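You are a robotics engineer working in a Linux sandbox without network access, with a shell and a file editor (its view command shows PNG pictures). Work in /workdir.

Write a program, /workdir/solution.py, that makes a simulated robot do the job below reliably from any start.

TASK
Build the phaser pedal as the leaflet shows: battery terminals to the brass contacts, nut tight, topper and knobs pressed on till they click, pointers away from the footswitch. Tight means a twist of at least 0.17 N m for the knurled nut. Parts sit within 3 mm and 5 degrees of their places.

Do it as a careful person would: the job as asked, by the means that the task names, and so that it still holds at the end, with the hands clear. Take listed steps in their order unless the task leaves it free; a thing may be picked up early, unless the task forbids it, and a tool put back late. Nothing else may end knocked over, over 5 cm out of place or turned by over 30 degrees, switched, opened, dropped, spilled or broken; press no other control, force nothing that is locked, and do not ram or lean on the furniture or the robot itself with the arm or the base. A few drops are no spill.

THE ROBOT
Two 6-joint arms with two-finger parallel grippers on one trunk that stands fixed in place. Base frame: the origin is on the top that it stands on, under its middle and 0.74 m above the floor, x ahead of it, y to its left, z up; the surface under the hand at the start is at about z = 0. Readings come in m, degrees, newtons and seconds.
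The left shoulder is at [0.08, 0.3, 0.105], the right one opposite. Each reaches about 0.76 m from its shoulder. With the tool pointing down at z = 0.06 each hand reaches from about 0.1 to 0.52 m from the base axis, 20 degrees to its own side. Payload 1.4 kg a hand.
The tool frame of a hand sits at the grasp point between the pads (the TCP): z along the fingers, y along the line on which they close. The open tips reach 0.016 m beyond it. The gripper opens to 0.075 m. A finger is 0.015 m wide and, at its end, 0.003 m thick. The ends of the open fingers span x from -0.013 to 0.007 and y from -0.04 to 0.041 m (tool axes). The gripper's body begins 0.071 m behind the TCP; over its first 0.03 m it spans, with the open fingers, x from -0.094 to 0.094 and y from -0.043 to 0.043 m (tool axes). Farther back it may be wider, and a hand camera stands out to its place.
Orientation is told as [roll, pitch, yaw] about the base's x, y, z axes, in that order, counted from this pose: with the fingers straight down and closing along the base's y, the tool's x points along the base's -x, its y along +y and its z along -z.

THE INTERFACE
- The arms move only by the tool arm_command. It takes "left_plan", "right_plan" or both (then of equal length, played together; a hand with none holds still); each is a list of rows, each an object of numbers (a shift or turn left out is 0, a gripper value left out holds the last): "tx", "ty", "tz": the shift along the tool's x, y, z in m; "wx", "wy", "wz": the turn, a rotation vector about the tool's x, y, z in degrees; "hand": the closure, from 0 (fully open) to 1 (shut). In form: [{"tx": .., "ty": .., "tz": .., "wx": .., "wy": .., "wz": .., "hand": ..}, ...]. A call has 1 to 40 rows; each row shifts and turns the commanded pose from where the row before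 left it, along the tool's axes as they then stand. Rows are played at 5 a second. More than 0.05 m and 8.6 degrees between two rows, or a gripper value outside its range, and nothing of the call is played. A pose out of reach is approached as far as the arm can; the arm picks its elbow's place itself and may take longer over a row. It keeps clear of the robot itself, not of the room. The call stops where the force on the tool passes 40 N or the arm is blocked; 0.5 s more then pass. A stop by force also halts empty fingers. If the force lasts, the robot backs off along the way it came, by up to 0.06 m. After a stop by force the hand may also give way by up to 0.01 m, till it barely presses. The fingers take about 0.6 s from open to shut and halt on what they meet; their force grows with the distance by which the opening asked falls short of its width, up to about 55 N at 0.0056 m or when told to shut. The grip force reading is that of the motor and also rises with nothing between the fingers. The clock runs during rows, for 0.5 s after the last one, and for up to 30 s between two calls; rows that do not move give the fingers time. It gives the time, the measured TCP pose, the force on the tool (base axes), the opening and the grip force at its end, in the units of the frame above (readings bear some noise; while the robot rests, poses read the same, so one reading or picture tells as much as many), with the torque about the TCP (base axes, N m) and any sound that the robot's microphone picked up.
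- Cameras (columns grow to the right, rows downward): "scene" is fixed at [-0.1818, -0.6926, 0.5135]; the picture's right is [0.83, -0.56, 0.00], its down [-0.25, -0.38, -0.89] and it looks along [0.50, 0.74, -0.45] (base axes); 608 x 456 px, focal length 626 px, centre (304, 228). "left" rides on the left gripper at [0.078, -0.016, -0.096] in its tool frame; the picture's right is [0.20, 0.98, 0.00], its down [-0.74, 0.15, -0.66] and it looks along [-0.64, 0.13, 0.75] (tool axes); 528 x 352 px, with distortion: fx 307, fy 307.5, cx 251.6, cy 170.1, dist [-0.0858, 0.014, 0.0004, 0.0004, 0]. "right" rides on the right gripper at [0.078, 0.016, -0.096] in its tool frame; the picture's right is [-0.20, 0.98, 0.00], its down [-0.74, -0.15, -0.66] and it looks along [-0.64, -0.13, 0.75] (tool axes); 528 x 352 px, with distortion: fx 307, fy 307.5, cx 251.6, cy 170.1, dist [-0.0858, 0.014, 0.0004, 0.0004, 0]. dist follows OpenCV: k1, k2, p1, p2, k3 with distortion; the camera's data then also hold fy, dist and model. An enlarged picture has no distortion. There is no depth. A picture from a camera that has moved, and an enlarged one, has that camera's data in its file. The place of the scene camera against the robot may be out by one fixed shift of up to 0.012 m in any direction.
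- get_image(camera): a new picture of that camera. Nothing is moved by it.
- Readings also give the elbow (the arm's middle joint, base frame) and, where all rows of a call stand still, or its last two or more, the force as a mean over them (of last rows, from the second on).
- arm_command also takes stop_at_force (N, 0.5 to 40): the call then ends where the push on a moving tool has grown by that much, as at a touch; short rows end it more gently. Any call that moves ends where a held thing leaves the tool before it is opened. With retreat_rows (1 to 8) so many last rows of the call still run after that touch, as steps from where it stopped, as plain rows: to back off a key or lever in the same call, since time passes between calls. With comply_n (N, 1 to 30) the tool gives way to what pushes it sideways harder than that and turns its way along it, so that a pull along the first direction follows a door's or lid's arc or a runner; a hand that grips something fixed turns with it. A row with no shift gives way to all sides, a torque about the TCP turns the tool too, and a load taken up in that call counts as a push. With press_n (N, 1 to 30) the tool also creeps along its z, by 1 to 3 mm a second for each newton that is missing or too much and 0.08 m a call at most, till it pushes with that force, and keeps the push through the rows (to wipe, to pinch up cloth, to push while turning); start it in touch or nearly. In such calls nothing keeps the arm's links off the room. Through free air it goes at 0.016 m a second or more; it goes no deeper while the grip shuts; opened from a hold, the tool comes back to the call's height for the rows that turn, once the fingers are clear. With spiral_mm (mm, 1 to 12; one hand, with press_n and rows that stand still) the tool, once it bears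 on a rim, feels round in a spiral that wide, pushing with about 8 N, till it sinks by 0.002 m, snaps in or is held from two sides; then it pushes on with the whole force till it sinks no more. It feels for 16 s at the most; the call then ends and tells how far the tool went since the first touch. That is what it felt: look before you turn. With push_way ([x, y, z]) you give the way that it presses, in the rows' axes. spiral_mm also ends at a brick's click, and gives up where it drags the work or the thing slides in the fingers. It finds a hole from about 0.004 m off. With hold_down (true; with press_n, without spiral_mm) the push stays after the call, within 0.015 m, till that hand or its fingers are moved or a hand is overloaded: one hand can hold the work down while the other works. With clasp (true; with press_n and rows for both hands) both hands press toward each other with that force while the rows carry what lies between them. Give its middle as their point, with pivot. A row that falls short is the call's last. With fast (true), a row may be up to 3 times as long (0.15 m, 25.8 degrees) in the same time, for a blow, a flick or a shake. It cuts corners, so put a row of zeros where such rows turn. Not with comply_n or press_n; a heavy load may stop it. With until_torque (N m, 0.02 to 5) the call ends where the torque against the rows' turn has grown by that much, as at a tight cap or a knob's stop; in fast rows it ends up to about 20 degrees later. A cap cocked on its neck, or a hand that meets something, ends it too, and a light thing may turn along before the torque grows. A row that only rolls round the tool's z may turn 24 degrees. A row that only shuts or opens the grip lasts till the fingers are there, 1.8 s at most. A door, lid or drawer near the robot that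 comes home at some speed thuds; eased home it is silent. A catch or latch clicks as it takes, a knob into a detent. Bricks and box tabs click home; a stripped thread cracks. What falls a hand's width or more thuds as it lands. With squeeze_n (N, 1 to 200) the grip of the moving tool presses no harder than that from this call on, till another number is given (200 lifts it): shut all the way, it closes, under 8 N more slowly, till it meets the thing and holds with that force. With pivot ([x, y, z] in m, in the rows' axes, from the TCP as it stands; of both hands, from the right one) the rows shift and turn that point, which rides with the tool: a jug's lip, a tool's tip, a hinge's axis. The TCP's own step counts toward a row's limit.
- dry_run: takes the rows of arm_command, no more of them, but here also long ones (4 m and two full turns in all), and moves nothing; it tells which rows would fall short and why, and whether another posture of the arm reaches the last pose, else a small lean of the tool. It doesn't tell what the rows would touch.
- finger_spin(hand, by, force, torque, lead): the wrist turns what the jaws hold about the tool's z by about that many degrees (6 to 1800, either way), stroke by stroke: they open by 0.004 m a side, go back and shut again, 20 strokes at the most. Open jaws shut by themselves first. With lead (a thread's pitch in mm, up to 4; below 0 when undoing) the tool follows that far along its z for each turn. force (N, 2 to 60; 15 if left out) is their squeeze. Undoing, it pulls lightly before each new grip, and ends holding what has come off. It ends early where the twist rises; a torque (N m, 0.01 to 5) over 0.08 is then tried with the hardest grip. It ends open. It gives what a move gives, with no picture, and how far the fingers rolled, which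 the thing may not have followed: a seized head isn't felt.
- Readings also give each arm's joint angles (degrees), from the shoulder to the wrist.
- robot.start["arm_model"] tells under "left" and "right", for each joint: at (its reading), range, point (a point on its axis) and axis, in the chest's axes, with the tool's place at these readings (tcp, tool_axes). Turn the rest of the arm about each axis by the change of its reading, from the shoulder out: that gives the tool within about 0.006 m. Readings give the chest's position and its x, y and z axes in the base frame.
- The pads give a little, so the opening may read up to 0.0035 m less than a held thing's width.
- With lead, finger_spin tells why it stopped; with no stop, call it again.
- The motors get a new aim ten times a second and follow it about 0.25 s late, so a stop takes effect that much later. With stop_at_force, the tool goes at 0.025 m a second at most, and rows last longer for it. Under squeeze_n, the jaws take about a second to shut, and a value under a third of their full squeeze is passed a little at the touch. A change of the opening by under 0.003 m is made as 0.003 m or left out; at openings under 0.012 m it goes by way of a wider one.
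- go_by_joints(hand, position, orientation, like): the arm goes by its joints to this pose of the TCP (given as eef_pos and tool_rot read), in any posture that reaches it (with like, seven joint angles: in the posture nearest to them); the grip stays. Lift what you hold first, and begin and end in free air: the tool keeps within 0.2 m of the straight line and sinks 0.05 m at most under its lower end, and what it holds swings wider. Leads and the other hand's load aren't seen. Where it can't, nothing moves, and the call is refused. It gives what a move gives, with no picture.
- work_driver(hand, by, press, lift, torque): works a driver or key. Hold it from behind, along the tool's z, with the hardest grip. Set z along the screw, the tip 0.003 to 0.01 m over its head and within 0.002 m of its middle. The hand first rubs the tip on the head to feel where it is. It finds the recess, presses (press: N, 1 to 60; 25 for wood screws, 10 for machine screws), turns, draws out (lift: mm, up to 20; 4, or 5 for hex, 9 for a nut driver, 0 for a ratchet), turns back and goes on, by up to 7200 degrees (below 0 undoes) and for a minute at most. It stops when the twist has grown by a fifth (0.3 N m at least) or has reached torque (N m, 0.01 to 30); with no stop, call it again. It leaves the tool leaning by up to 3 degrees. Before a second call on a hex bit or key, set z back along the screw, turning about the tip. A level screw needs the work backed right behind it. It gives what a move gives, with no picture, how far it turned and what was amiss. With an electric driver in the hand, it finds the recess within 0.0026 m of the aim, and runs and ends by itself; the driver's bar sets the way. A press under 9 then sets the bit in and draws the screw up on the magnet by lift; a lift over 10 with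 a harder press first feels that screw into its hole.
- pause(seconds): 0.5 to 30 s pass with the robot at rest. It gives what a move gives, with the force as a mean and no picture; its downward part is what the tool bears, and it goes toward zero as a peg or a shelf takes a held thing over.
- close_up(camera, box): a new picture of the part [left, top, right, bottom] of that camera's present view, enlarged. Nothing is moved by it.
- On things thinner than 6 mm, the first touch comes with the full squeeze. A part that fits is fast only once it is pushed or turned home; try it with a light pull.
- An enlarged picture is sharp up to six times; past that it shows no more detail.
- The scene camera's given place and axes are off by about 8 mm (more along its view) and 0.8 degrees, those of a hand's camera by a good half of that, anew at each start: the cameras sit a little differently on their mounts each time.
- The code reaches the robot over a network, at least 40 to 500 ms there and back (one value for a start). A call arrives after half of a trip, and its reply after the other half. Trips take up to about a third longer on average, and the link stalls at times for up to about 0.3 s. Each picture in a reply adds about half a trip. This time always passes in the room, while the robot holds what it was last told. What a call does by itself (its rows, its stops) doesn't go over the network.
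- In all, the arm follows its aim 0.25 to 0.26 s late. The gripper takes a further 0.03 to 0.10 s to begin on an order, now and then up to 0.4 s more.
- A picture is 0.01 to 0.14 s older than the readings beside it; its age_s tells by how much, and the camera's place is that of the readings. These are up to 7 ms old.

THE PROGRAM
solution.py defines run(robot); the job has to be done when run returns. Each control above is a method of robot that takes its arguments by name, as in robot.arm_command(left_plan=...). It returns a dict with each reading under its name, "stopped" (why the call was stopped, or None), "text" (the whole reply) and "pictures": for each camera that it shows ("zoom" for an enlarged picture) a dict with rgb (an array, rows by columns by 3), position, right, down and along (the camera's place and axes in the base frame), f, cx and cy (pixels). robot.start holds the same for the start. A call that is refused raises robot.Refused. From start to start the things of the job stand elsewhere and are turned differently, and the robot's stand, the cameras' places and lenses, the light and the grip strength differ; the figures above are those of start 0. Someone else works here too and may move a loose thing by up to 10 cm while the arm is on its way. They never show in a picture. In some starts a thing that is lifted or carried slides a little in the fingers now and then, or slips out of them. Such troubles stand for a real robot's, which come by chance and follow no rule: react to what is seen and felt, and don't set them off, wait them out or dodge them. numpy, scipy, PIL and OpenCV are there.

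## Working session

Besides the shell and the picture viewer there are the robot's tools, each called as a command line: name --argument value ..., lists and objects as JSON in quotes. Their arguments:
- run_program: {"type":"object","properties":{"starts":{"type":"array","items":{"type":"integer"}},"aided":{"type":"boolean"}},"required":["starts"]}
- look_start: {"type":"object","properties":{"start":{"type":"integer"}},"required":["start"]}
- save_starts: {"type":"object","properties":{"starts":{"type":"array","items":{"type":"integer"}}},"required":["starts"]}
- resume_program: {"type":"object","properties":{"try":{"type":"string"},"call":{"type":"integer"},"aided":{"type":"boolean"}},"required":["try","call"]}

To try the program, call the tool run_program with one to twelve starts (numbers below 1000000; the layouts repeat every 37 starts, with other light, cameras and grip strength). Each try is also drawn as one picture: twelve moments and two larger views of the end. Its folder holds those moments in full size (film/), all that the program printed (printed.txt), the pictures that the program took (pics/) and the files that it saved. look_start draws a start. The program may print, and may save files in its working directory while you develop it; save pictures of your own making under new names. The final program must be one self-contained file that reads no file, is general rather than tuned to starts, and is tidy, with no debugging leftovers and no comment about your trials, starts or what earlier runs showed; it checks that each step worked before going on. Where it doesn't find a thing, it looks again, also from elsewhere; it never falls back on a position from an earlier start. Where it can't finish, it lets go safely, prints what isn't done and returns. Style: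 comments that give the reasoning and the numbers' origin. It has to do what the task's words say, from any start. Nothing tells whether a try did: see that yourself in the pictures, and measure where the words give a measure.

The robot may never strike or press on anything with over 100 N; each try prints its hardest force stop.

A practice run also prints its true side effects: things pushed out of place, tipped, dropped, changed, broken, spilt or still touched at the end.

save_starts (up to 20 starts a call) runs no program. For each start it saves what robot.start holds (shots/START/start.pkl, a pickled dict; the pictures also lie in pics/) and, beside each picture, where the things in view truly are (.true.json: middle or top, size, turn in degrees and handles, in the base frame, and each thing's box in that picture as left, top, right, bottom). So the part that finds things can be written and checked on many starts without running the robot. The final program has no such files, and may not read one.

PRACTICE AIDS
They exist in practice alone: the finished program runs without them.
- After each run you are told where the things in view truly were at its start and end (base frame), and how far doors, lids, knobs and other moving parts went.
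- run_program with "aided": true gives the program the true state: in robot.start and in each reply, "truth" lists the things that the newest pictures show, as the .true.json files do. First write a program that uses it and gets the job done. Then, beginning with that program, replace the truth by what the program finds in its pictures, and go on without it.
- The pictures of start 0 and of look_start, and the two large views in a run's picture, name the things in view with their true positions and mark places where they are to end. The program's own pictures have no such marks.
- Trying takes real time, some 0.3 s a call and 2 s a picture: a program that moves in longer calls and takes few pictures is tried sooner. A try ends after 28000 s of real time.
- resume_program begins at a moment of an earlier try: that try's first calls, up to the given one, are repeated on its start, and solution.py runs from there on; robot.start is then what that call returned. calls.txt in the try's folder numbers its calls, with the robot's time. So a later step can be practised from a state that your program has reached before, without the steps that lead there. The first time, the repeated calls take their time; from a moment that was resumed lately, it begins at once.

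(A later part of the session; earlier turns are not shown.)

```bash
cd /workdir; cat src/e_arm.py src/h_run.py
```

```text
from b_edges import *
from c_belief import *


# ---------------------------------------------------------------------------------------------
# The arms.
# ---------------------------------------------------------------------------------------------

class Trouble(Exception):
    """A step could not be done."""


def camera_pose(data):
    out = pose(1000 * np.array(data["position"]))
    out[:3, :3] = Rotation.from_matrix(np.c_[data["right"], data["down"], data["along"]]).as_matrix()
    return out


WIDEST = 75.0       # the gripper's opening
TIP = 16.0          # how far the fingertips reach beyond the TCP


class Arm(Uncertain):
    """One arm. Its true pose is its reading, corrected by six joint offsets and by the momentary slack."""

    JOINTS = [0, 1, 3, 4, 5, 6]     # the third of the seven readings is not a joint
    # Friction lets each joint rest about this far (degrees) behind its aim, either way.
    PLAY = np.array([0.13, 0.25, 0.25, 0.22, 0.20, 0.15])
    # The joints act as springs of 80 and 10 N m a radian: their lag against the force read under a steady push.
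    STIFFNESS = np.radians([80, 80, 80, 10, 10, 10])
    # What constant offsets leave unexplained: backlash and bending, which change as the arm moves.
    SLACK = np.array([0.9, 0.9, 0.9, 0.25, 0.25, 0.25])
    TOUCH = 5.0     # newtons; in free air, friction alone reads as an upward push of up to 4

    def __init__(self, robot, belief, side):
        self.robot, self.belief, self.side = robot, belief, side
        self.sign = 1 if side == "left" else -1
        start = robot.start
        model, chest = start["arm_model"][side], 1000 * np.array(start["chest position"])
        self.zero = np.array(model["at"])[self.JOINTS]
        self.range = np.array(model["range"])[self.JOINTS]
        self.points = chest + 1000 * np.array(model["point"])[self.JOINTS]
        axes = np.array(model["axis"])[self.JOINTS]
        self.axes = axes / np.linalg.norm(axes, axis=1, keepdims=True)
        self.home = pose(chest + 1000 * np.array(model["tcp"]))
        self.home[:3, :3] = Rotation.from_matrix(np.array(model["tool_axes"]).T).as_matrix()

        # The tool is said to lie 2 to 6 degrees from its reading: about 2 degrees a joint.
        self.offsets, self.slack = np.zeros(6), np.zeros(6)
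        self.offset_slot = belief.claim(np.full(6, 2.0), self.correct_offsets)
        self.slack_slot = belief.claim(self.SLACK, self.correct_slack)
        self.q = self.zero
        self.take(start)
        self.aim = self.q
        self.load, self.load_width, self.heard = None, 0.0, []

        self.lens = start["pictures"][side]
        self.told_mount = inv(self.chain(self.q)[0]) @ camera_pose(self.lens)
        self.camera = Frame(belief, self, self.told_mount, [6, 6, 6, 0.6, 0.6, 0.6])

    def correct_offsets(self, step):
        self.offsets = self.offsets + step

    def correct_slack(self, step):
        self.slack = self.slack + step

    def chain(self, q):
        """The tool's pose at these joint angles, and how it moves per degree of each joint."""
        link, points, axes = np.eye(4), [], []
        for point, axis, angle in zip(self.points, self.axes, np.radians(q - self.zero)):
            points.append(apply(link, point))
            axes.append(link[:3, :3] @ axis)
            turn = np.eye(4)
            turn[:3, :3] = cv2.Rodrigues(axis * angle)[0]
            turn[:3, 3] = point - turn[:3, :3] @ point
            link = link @ turn
        tool = link @ self.home
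        return tool, np.c_[np.radians(np.cross(axes, tool[:3, 3] - points)), axes].T

    def solve(self, tool, q):
        """The joint angles near q that give this pose, and how far they miss it."""
        for _ in range(40):
            now, rates = self.chain(q)
            miss = gap(tool, now)
            if norm(miss) < 1e-3:
                break
            step = np.linalg.solve(rates.T @ rates + 1e-3 * np.eye(6), rates.T @ miss)
            q = q + step * min(1, 20 / np.abs(step).max())
        return wrap(q), norm(miss)

    def pose(self):
        return nudge(self.chain(self.q + self.offsets)[0], self.slack)

    def rates(self):
        out = np.zeros((6, len(self.belief.cov)))
        out[:, self.offset_slot] = self.chain(self.q + self.offsets)[1]
        out[:, self.slack_slot] = np.eye(6)
        return out

    def swing_to(self, place):
        """The heading from the shoulder to a place."""
        x, y = place[:2] - self.points[0, :2]
        return np.degrees(np.arctan2(y, x))

    def joints_for(self, tool, margin=0.0):
        """The joint readings at which the tool truly has this pose; None where it is out of reach."""
        # The search starts from the rest posture, swung toward the goal with the wrist rolled to suit.
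        swing = self.swing_to(tool[:3, 3])
        guess = np.r_[-self.sign * swing, self.zero[1:5], self.sign * wrap(yaw_of(tool) - swing)]
        q, miss = self.solve(nudge(tool, -self.slack), guess)
        q = q - self.offsets
        inside = np.all((q > self.range[:, 0] + margin) & (q < self.range[:, 1] - margin))
        return q if miss < 0.1 and inside else None

    def reaches(self, *tools):
        """Plans keep two degrees from the joints' ends, for the corrections that later pictures bring."""
        return all(self.joints_for(tool, 2.0) is not None for tool in tools)

    def take(self, reply):
        """Takes in the readings. The farther the arm has moved, the less holds of its slack."""
        roll, pitch, yaw = reply[self.side + "_tool_rot"]
        q = self.solve(hand_pose(1000 * np.array(reply[self.side + "_eef_pos"]), yaw, pitch, roll),
                       np.array(reply[self.side + "_joint angles"])[self.JOINTS])[0]
        self.forget(np.exp(-(8 + np.abs(q - self.q).sum()) / 150))      # the 8 stands for the reading's own noise
        self.q = q
        self.opening = 1000 * reply[self.side + "_gripper_width"]
        self.push, self.twist = reply[self.side + "_force"][2], reply[self.side + "_moment"][2]

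    def forget(self, kept):
        self.slack = self.slack * kept
        self.belief.fade(self.slack_slot, kept, self.SLACK * np.sqrt(1 - kept ** 2))

    def span(self):
        """The true gap between the fingers; on a load the pads give, and it reads less."""
        return self.opening if self.load is None else max(self.opening, self.load_width)

    def box_round(self, points, margin):
        """The box of the camera's view that holds these points with a margin (mm) round them."""
        lens, size = self.lens, np.array(self.lens["rgb"].shape[1::-1])
        local = apply(inv(self.camera.pose()), points)
        if local[:, 2].min() < 30:
            return None
        flat = np.clip(local[:, :2] / local[:, 2:], -1.3, 1.3)
        flat = flat * (1 + lens["dist"][0] * (flat ** 2).sum(1, keepdims=True))
        pixels = lens["f"] * flat + (lens["cx"], lens["cy"])
        wanted = np.ptp(pixels, axis=0) + 2 * margin * lens["f"] / local[:, 2].mean()
        half = size / 2 * np.clip((wanted / size).max(), 1 / 5.5, 1)       # sharp up to six times
        middle = np.clip((pixels.min(0) + pixels.max(0)) / 2, half, size - half)
        return np.r_[middle - half, middle + half]

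    def picture(self, box=None):
        """The hand camera's view, or a box of it, without distortion."""
        self.forget(0.99)       # even at rest the joints creep, by some tenths of a millimetre a minute
        height, width = self.lens["rgb"].shape[:2]
        box = [0, 0, width, height] if box is None else [int(round(v)) for v in box]
        return Picture(self.call(self.robot.close_up, camera=self.side, box=box)["pictures"]["zoom"], self.camera)

    def rows(self, path):
        """One row for each set of joint aims. Rows count from the last aim, not from where the arm is."""
        rows, last = [], self.chain(self.aim)[0]
        for q in path:
            now = self.chain(q)[0]
            step = inv(last) @ now
            turn = Rotation.from_matrix(step[:3, :3]).as_rotvec(degrees=True)
            rows.append(dict(zip(("tx", "ty", "tz", "wx", "wy", "wz"), map(float, np.r_[step[:3, 3] / 1000, turn]))))
            last = now
        return rows

    def call(self, control, rows=None, **arguments):
        if rows is not None:
            arguments[self.side + "_plan"] = rows
        try:
            return control(**arguments)
        except self.robot.Refused as refusal:
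            raise Trouble(f"a call for the {self.side} arm was refused ({refusal})") from refusal

    def clears(self, *tools):
        """Whether the arm can pass through these poses without meeting the robot's body; only the robot knows that."""
        aims = [self.aim] + [self.joints_for(tool) for tool in tools]
        if any(q is None for q in aims):
            return False
        path = [q for a, b in zip(aims, aims[1:]) for q in np.linspace(a, b, 2 + int(np.abs(b - a).max() / 25))[1:]]
        text = self.call(self.robot.dry_run, self.rows(path))["text"]
        trace(f"   dry {text[:260]}")   #DEV
        return "fall short" not in text

    def play(self, path, opening=None, **options):
        rows = self.rows(path)
        if opening is not None:
            rows[0]["hand"] = float(np.clip(1 - opening / WIDEST, 0, 1))
        reply = self.call(self.robot.arm_command, rows, **options)
        self.take(reply)
        self.aim = self.q if reply["stopped"] else path[-1]
        self.heard += [line for line in reply["text"].splitlines() if line.startswith("heard")]
        # The pads give by 3.5 mm at most; fingers that have closed further than that have lost their hold.
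        if self.load is not None and self.opening < self.load_width - 6:
            lost, self.load = self.load, None
            lost.lose(fallen=True)
            raise Trouble(f"the {lost.name} slipped out of the fingers")
        return reply

    def run(self, path, opening=None, **options):
        """Plays a path of any length and comes to rest."""
        path = path + path[-1:]
        for first in range(0, len(path), 40):
            reply = self.play(path[first:first + 40], opening, **options)
            if reply["stopped"]:
                break
        return reply

    def stay(self, rows=1, opening=None, **options):
        return self.play([self.aim] * rows, opening, **options)

    def route(self, tools, pace):
        """Joint aims, one a row, through these true poses at no more than pace (mm a row)."""
        path, begin, last, lag = [], self.pose(), self.q, self.aim - self.q
        for tool in tools:
            end = self.joints_for(tool)
            if end is None:
                raise Trouble(f"the {self.side} hand cannot reach {tool[:3, 3].round()}")
            step = gap(tool, begin)
            # The aim leads each joint by its play, in the direction in which that joint has to go.
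            moving = np.clip((end - last) / 0.15, -1, 1)
            lead = self.PLAY * moving + np.clip(lag, -self.PLAY, self.PLAY) * (1 - np.abs(moving))
            # A row may turn by 8.6 degrees; the eased middle of a leg is 1.3 times as fast as its mean.
            rates = np.array([self.chain(q)[1] @ (end + lead - last - lag) for q in np.linspace(last, end, 5)])
            shift, turn = np.linalg.norm(rates.reshape(-1, 2, 3), axis=2).max(0)
            count = max(2, int(np.ceil(1.3 * max(shift / pace, turn / 7.8))))
            share = np.cumsum(np.minimum(np.sin(np.pi * (np.arange(count) + 0.5) / count), 0.7))
            for part in share / share[-1]:
                q = last + part * (end - last)
                # The TCP lies 44 mm off the wrist's axis; it keeps to a straight line, except in a wide swing.
                if norm(step[3:]) < 15 or norm(step[:3]) < 30:
                    midway = self.chain(q + self.offsets)[0]
                    midway[:3, 3] = begin[:3, 3] + part * step[:3] - self.slack[:3]
                    q = self.solve(midway, q + self.offsets)[0] - self.offsets
                path.append(q + lag + (lead - lag) * part)
            begin, last, lag = tool, end, lead
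        return path

    def go(self, *tools, pace=35.0, opening=None, **options):
        """Moves through these true poses in free air."""
        reply = self.run(self.route(tools, pace), opening, **options)
        # Unless the hand has met something, more lag than friction explains is sag; the next move makes up for it.
        if self.push < self.TOUCH:
            self.aim = self.q + np.clip(self.aim - self.q, -1.5 * self.PLAY, 1.5 * self.PLAY)
        if reply["stopped"] or "leant on" in reply["text"] or norm(gap(tools[-1], self.pose())[:3]) > 25:
            raise Trouble(f"the {self.side} hand was held up on its way")

    def bearing(self, q, force):
        """How far beyond q the joints must aim for the tool to push straight down, without leaning or sliding."""
        return -force * np.degrees(self.chain(q + self.offsets)[1][2]) / 1000 / self.STIFFNESS

    def press(self, tool, force, pace=5.0, **options):
        """Moves the aim at pace (mm a row) to where the tool would push that hard at this true pose."""
        q = self.joints_for(tool)
        if q is None:
            raise Trouble(f"the {self.side} hand cannot reach {tool[:3, 3].round()}")
        return self.ease(q + self.bearing(q, force), pace, **options)

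    def ease(self, aim, pace, **options):
        way = norm(gap(self.chain(aim)[0], self.chain(self.aim)[0]))
        return self.run(list(np.linspace(self.aim, aim, 2 + int(way / pace)))[1:], **options)

    def relax(self, opening=None):
        """Takes the push off, and only then opens the fingers."""
        if np.any(np.abs(self.aim - self.q) > 2 * self.PLAY):
            self.ease(self.q, 8.0)
        return self.stay(1, opening)

    def roll(self, begin, by, twirl, force=0.0, **options):
        """Turns the tool about its own axis from the true pose begin, at twirl degrees a row, pushing with a force."""
        count = int(np.ceil(abs(by) / twirl)) + 1
        share = np.cumsum(np.r_[0, 0.5, np.ones(count - 2), 0.5])
        aims = [self.joints_for(begin @ pose(yaw=turn)) for turn in by * share / share[-1]]
        if any(q is None for q in aims):
            raise Trouble(f"the {self.side} hand cannot turn that far")
        lead = self.PLAY * np.clip(np.gradient(aims, axis=0) / 0.05, -1, 1)
        path = np.array([q + ahead + self.bearing(q, force) for q, ahead in zip(aims, lead)])
        # What differs at the outset is made up over the first rows.
        path += np.outer(np.maximum(1 - np.arange(len(path)) / min(4, count), 0), self.aim - path[0])
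        return self.run(list(path[1:]), fast=twirl > 8, **options)
from g_job import *


def run(robot):
    job = Job(robot)
    try:
        job.build()
    except Exception as trouble:        # whatever has gone wrong, the hands are still to let go and draw back
        print(f"Stopped: {trouble}.")
    for arm in job.leaving_order():
        try:
            job.give_up(arm)
        except Trouble as trouble:
            print(f"The {arm.side} hand could not be cleared: {trouble}.")
    left = [part.name for part in job.parts if not part.done]
    print("Not done: " + ", ".join(left) + "." if left else "The pedal is built.")
```

```bash
cd /workdir; cat src/d_parts.py src/c_belief.py
```

```text
from a_geom import *


# ---------------------------------------------------------------------------------------------
# The kit. Sizes are measured from enlarged pictures of the parts. Each part's origin is the
# middle of its underside; x runs from the footswitch to the knobs and y to the left of that.
# ---------------------------------------------------------------------------------------------

PLATE = 5.5                                     # the base plate's top, on which jacks, battery and shell stand
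JACK_SEATS = [(28.0, -14.2), (28.0, 14.2)]
BATTERY_SEAT = (-19.0, 0.0)
STANDOFFS, STANDOFF_TOP, PIN_TOP = (3.0, 60.0), 25.6, 32.5
BOARD_X = 31.5
FOOTSWITCH_X, BUSHING_TOP = -49.0, 57.3
POTS = [(19.0, 0.0), (46.0, -14.0), (46.0, 14.0)]      # MIX, DEPTH, SPEED
SHELL_HEIGHT, NUT_WIDTH = 42.0, 24.0
TOPPER_FOOT, KNOB_FOOT = 57.9, 48.9             # where these sit once they have clicked


def add_pocket(shape, x, y, half_x, half_y, top, wall=2.06, bevel=1.12):
    outer = [rect(x - half_x, x + half_x, y - half_y, y + half_y, z) for z in (PLATE, top)]
    inner = [rect(x - half_x + wall, x + half_x - wall, y - half_y + wall, y + half_y - wall, z)
             for z in (PLATE, top - bevel)]
    for outline, weight in zip(outer + inner, (0.7, 1, 0.5, 1)):
        shape.loop(outline, weight)
    for k in range(4):
        shape.solid(*[outline[[k, (k + 1) % 4]] for outline in outer + inner])


def base_shape():
    shape = Shape()
    shape.box(-74.8, 74.8, -31.8, 31.8, 0, PLATE, (0.3, 0, 1))
    for x, y in JACK_SEATS:
        add_pocket(shape, x, y, 10.33, 11.34, 10.47)
    add_pocket(shape, *BATTERY_SEAT, 15.53, 25.58, 11.44)
    for side in (-1, 1):
        x = BATTERY_SEAT[0] + side * 6.53
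        shape.box(x - 3, x + 3, -24.9, -23.9, 11, 17.4, (0, 1, 1))
        for y in (-22.5, 22.5):
            x = side * 65.5
            shape.box(x - 3.07, x + 3.07, y - 3.07, y + 3.07, PLATE, 19.4)
            shape.prism(rect(x - 3.07, x + 3.07, y - 3.07, y + 3.07, 19.4),
                        rect(x - 1.1, x + 1.1, y - 1.1, y + 1.1, 21.5), (0, 0.5, 0.5))
    for x in STANDOFFS:
        shape.prism(ring(x, 0, PLATE, 4.18, 6), ring(x, 0, 24.3, 4.18, 6))
        shape.solid(ring(x, 0, 24.3, 4.18, 6), ring(x, 0, STANDOFF_TOP, 3.3, 6))
        shape.post(x, 0, STANDOFF_TOP, PIN_TOP - 1.5, 1.83, (0, 1, 0))
    x = FOOTSWITCH_X
    shape.box(x - 8.27, x + 8.27, -8.67, 8.67, PLATE, 42.5)
    shape.post(x, 0, 42.5, 55.4, 5.97, (1, 1, 0.5))
    shape.solid(ring(x, 0, 55.4, 5.97), ring(x, 0, BUSHING_TOP, 4.9))
    shape.post(x, 0, BUSHING_TOP, 64.1, 4.0, (0.5, 1, 0.5))
    shape.prism(ring(x, 0, 64.1, 4.0), ring(x, 0, 65.4, 3.03), (0, 0, 1))
    return shape


def jack_shape():
    shape, nose = Shape(), Shape()
    shape.box(-8, 8, -9, 9, 0, 19.5)
    nose.post(0, 0, 0, 8.7, 5)
    nose.loop(ring(0, 0, 8.7, 3))
    return shape.add(nose, pose((0, -9, 10.2), roll=90))


def battery_shape():
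    shape = Shape()
    shape.box(-12.8, 12.8, -21.1, 22.5, 0, 16.3)
    shape.loop([[-12.8, -11.4, 0], [-12.8, -11.4, 16.3], [12.8, -11.4, 16.3], [12.8, -11.4, 0]], closed=False)
    return shape


def board_shape():
    shape = Shape()
    shape.box(-34, 34, -23, 23, 0, 1.6, (0.5, 0, 1))
    for x in STANDOFFS:
        shape.loop(ring(x - BOARD_X, 0, 1.6, 2.69, 16))
    for x, y in POTS:
        x -= BOARD_X
        shape.post(x, y, 1.6, 9.8, 7.8)
        shape.prism(ring(x, y, 9.8, 7.8), ring(x, y, 11.2, 6.83), (0, 0, 0.7))
        shape.post(x, y, 11.2, 22.3, 4.23)
        shape.post(x, y, 22.3, 33, 3, (0.5, 1, 0.5))
        shape.prism(ring(x, y, 33, 3), ring(x, y, 34, 2), (0, 0, 0.7))
    shape.box(-27.1, -9.3, 12.1, 19.9, 1.6, 5.6)
    return shape


def shell_shape():
    shape = Shape()
    shape.box(-72, 72, -29.1, 29.1, 0, SHELL_HEIGHT)
    shape.loop(ring(FOOTSWITCH_X, 0, SHELL_HEIGHT, 6.57))
    for x, y in POTS:
        shape.loop(ring(x, y, SHELL_HEIGHT, 4.96))
    for y in (-29.1, 29.1):
        shape.loop([[21.6, y, 0], [21.6, y, 17.3], [34.3, y, 17.3], [34.3, y, 0]], closed=False)
    return shape


def nut_shape():
    shape = Shape()
    shape.prism(ring(0, 0, 0, 12.63, 12), ring(0, 0, 9, 12.63, 12), (1, 0.3, 1))
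    for z in (0, 9):
        shape.loop(ring(0, 0, z, 6.38))
    return shape


def topper_shape():
    shape = Shape()
    shape.post(0, 0, 0, 12, 10)
    shape.solid(ring(0, 0, 12, 10), ring(0, 0, 13.5, 6))
    shape.loop(ring(0, 0, 0, 4.3))
    return shape


def knob_shape():
    shape = Shape()
    shape.post(0, 0, 0, 16, 8)
    shape.prism(ring(0, 0, 16, 8), ring(0, 0, 17, 7), (0, 0, 0.7))
    shape.loop(rect(0.85, 7.5, -1, 1, 17.1), 2)
    shape.loop(ring(0, 0, 0, 3.3))
    return shape


def gripper_shape(opening):
    return shaped_gripper(round(float(opening), 1))


@lru_cache(maxsize=16)
def shaped_gripper(opening):
    """The two fingers, which flare away from the camera, and the body behind them (tool axes)."""
    levels = [rect(-3.4, 7.6, -0.45, 1.54, 16), rect(-27.6, 8.0, 0.37, 6.42, -12.9),
              rect(-45.4, 9.4, 1.0, 14.76, -35), rect(-59.8, 9.5, 1.48, 21.29, -52)]
    finger, shape = Shape(), Shape()
    for k in range(3):
        finger.prism(levels[k], levels[k + 1], (k == 0, 1, 0))
    finger.solid(levels[3], rect(-94, 12, 1.5, 26, -71))
    for side in (-1, 1):
        shape.add(finger, np.diag([1, side, 1, 1]) @ pose((0, opening / 2, 0)))
    shape.solid(rect(-94, 20, -43, 43, -71), rect(-94, 20, -43, 43, -160))
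    return shape


def bracket_shape():
    """The rest of the gripper's body, on the camera's side, where it hides nothing from that camera."""
    shape = Shape()
    shape.box(20, 100, -43, 43, -160, -71)
    return shape


@dataclass(eq=False)
class Kind:
    """What is known beforehand of one kind of part."""
    shape: Shape
    colour: tuple           # log red/green, log blue/green and log green, as Picture.log has them; one or more
    mark: tuple             # a point at which that colour shows
    patch: float            # about how wide the colour is there
    dark: tuple = ()        # points that are darker than the rest of their face; they tell how it is turned
    period: float = 360     # the turn after which it looks the same; 0 where it is round
    pointer: int = 0        # 1 where it has a light pointer, -1 where a dark one
    stands: tuple = (6.0, 3.0)      # the height of its underside, give or take: on its tray or else on the table
    holds: tuple = ()       # where the fingertips may go, and its width there; the best first
    dodge: tuple = (0, 0, 0)    # how far the fingertips move from there for each degree by which the hand leans
    turns: tuple = (0, 180)     # the headings with which a hand can hold it
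    pinches: tuple = ()     # heading, middle and width of each line along which it can be pinched to be shifted
    tilts: tuple = ()       # by about how much it may lean after a fall
    squeeze: float = 25.0   # newtons
    entry: float = 0.0      # how far above its seat it first meets the pedal
    rest: float = 0.0       # how far above its seat it stops under a light push
    snaps: bool = False


ANY_WAY = range(-165, 181, 15)
BASE = Kind(base_shape(), (-0.26, 0.46, 4.3), (FOOTSWITCH_X, 0, 25), 18, stands=(1.5, 0.3))
JACK = Kind(jack_shape(), (0.07, -0.09, 4.15), (0, 0, 15), 16, tilts=(0, 30, 60, 90),
            holds=(((0, 0, 8), 16),), turns=(-90, 90), entry=5.0,
            pinches=((90, (0, 0, 9.8), 16), (0, (0, -4.35, 10.2), 26.7)))
# Footswitch and standoff leave the fingers no room by the battery's middle, so it is held by its black cap.
# A hand that leans would come down on the footswitch's plunger, unless it holds on still nearer the end.
BATTERY = Kind(battery_shape(), (0.39, -0.84, 4.9), (0, 5, 10), 26, tilts=(0, 25, 55, 90),
               dark=((0, -16, 16.3), (-12.8, -16, 8), (12.8, -16, 8)),
               holds=(((0, -16.5, 7.3), 25.6),), dodge=(0, -0.5, 0.2), turns=(-90,), squeeze=40, entry=6.0,
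               pinches=((90, (0, 0.7, 8.2), 25.6), (0, (0, -0.4, 8.2), 45.8)))
# The board's green looks warmer where it faces the tray. Off its rails, its edges lie too low for the fingers, and it
# is held by the bushings of two pots.
BOARD = Kind(board_shape(), ((-0.34, -0.43, 4.6), (-0.12, -0.47, 4.5)), (0, 0, 1.6), 46, stands=(15.0, 7.5),
             tilts=(0, 20, 50, 100, 120, 180), holds=(((15, 0, -5), 46), ((14.5, 0, 14.5), 36.5)),
             entry=PIN_TOP - STANDOFF_TOP, pinches=((0, (14.5, 0, 0.8), 46), (90, (0, 0, 0.8), 68)))
# Where small parts stand close by the shell, it is held high enough for the fingertips to stay above them.
SHELL = Kind(shell_shape(), (0.32, 0.47, 4.25), (0, 0, 36), 80, tilts=(0, 15, 35), entry=23.0,
             dark=tuple((x, y, SHELL_HEIGHT) for x, y in POTS + [(FOOTSWITCH_X, 0)]),
             holds=tuple(((x, 0, z), 58.2) for x, z in ((0, 16), (0, 26), (-25, 26), (25, 26))),
             pinches=tuple((0, (x, 0, 31), 58.2) for x in (0, -25, 25)))
NUT = Kind(nut_shape(), (0.30, -0.68, 4.3), (0, 0, 7), 22, period=30, tilts=(0, 25, 55, 90),
           holds=(((0, 0, 1.8), NUT_WIDTH),), turns=ANY_WAY, squeeze=50, entry=19.0, rest=6.4,
           pinches=tuple((turn, (0, 0, 4.5), NUT_WIDTH) for turn in range(15, 180, 30)))
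ROUND = dict(period=0, tilts=(0, 25, 60, 90, 120, 155, 180), turns=ANY_WAY, squeeze=50, snaps=True)
TOPPER = Kind(topper_shape(), (0.24, -1.15, 5.05), (0, 0, 12), 18, holds=(((0, 0, 3), 20),), entry=9.0, rest=1.3,
              pinches=tuple((turn, (0, 0, 6), 20) for turn in range(0, 180, 10)), **ROUND)
KNOB = dict(shape=knob_shape(), mark=(0, 0, 17), patch=14, holds=(((0, 0, 4.5), 16),), entry=10.8, rest=1.0,
            pinches=tuple((turn, (0, 0, 8), 16) for turn in range(0, 180, 10)), **ROUND)
BLACK_KNOB = Kind(colour=(0.07, -0.10, 4.05), pointer=1, **KNOB)
CREAM_KNOB = Kind(colour=(0.12, -0.22, 5.15), pointer=-1, **KNOB)
RED_KNOB = Kind(colour=(0.98, -0.15, 4.15), pointer=1, **KNOB)
from a_geom import *


# ---------------------------------------------------------------------------------------------
# What is believed about the arms, the cameras and the things: one Kalman filter for all of it.
# Since the errors are tied together, a part's place as seen from a hand is known much better
# than the place of either, and every picture also calibrates the arm that took it.
# ---------------------------------------------------------------------------------------------

class Belief:
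    def __init__(self):
        self.cov = np.zeros((0, 0))
        self.owners = []

    def claim(self, spread, correct):
        """Adds six unknowns with these standard deviations; correct(step) applies a change to them."""
        slot = slice(len(self.cov), len(self.cov) + 6)
        self.cov = np.pad(self.cov, (0, 6))
        self.owners.append((slot, correct))
        self.fade(slot, 0, spread)
        return slot

    def fade(self, slot, kept, spread):
        """Keeps a share of what is known of six unknowns and adds fresh doubt."""
        self.cov[slot] *= kept
        self.cov[:, slot] *= kept
        self.cov[slot, slot] += np.diag(np.square(spread))

    def learn(self, rates, sureness, miss):
        """Takes in a fitted pose. miss() is the step still wanting to it, sureness the fit's information."""
        tied = self.cov @ rates.T
        doubt = rates @ tied
        for _ in range(3):      # repeated, because turns of a few degrees are not quite linear
            step = tied @ np.linalg.solve(doubt + 1e-9 * np.eye(len(doubt)), miss())
            for slot, correct in self.owners:
                correct(step[slot])
        self.cov -= tied @ np.linalg.solve(np.eye(len(doubt)) + sureness @ doubt, sureness) @ tied.T
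        self.cov = (self.cov + self.cov.T) / 2


def lever(arm):
    """How a step of a body shows at a point that lies by arm from its origin."""
    out = np.eye(6)
    out[:3, 3:] = np.radians(np.cross(np.eye(3), arm)).T
    return out


class Uncertain:
    """Something with a pose(), and with rates() that tell how this changes with each unknown of the belief."""

    def rates_from(self, other):
        """The rates of its pose as another sees it."""
        return self.rates() - lever(self.pose()[:3, 3] - other.pose()[:3, 3]) @ other.rates()

    def doubt_from(self, other):
        rates = self.rates_from(other)
        return rates @ self.belief.cov @ rates.T


class Frame(Uncertain):
    """Something that stands free or rides on a parent."""

    def __init__(self, belief, parent, local, spread):
        self.belief, self.parent, self.local = belief, parent, local
        self.slot = belief.claim(spread, self.correct)

    def correct(self, step):
        self.local = nudge(self.local, step)

    def pose(self):
        return self.local if self.parent is None else self.parent.pose() @ self.local

    def rates(self):
        if self.parent is None:
            out = np.zeros((6, len(self.belief.cov)))
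            out[:, self.slot] = np.eye(6)
            return out
        on = self.parent.pose()
        out = lever(on[:3, :3] @ self.local[:3, 3]) @ self.parent.rates()
        out[:, self.slot] += np.kron(np.eye(2), on[:3, :3])
        return out

    def put(self, parent, local, spread):
        """Starts afresh from a new pose."""
        self.parent, self.local = parent, local
        self.belief.fade(self.slot, 0, spread)

    def hand_to(self, parent, spread):
        """Stays where it is, give or take the spread, but rides on another parent from now on."""
        before, now = self.rates(), self.pose()
        self.parent, self.local = parent, now if parent is None else inv(parent.pose()) @ now
        after = self.rates()
        own = after[:, self.slot].copy()
        after[:, self.slot] = 0
        change = np.eye(len(self.belief.cov))
        change[self.slot] = own.T @ (before - after)
        self.belief.cov = change @ self.belief.cov @ change.T
        self.loosen(spread)

    def loosen(self, spread):
        self.belief.fade(self.slot, 1, spread)
```

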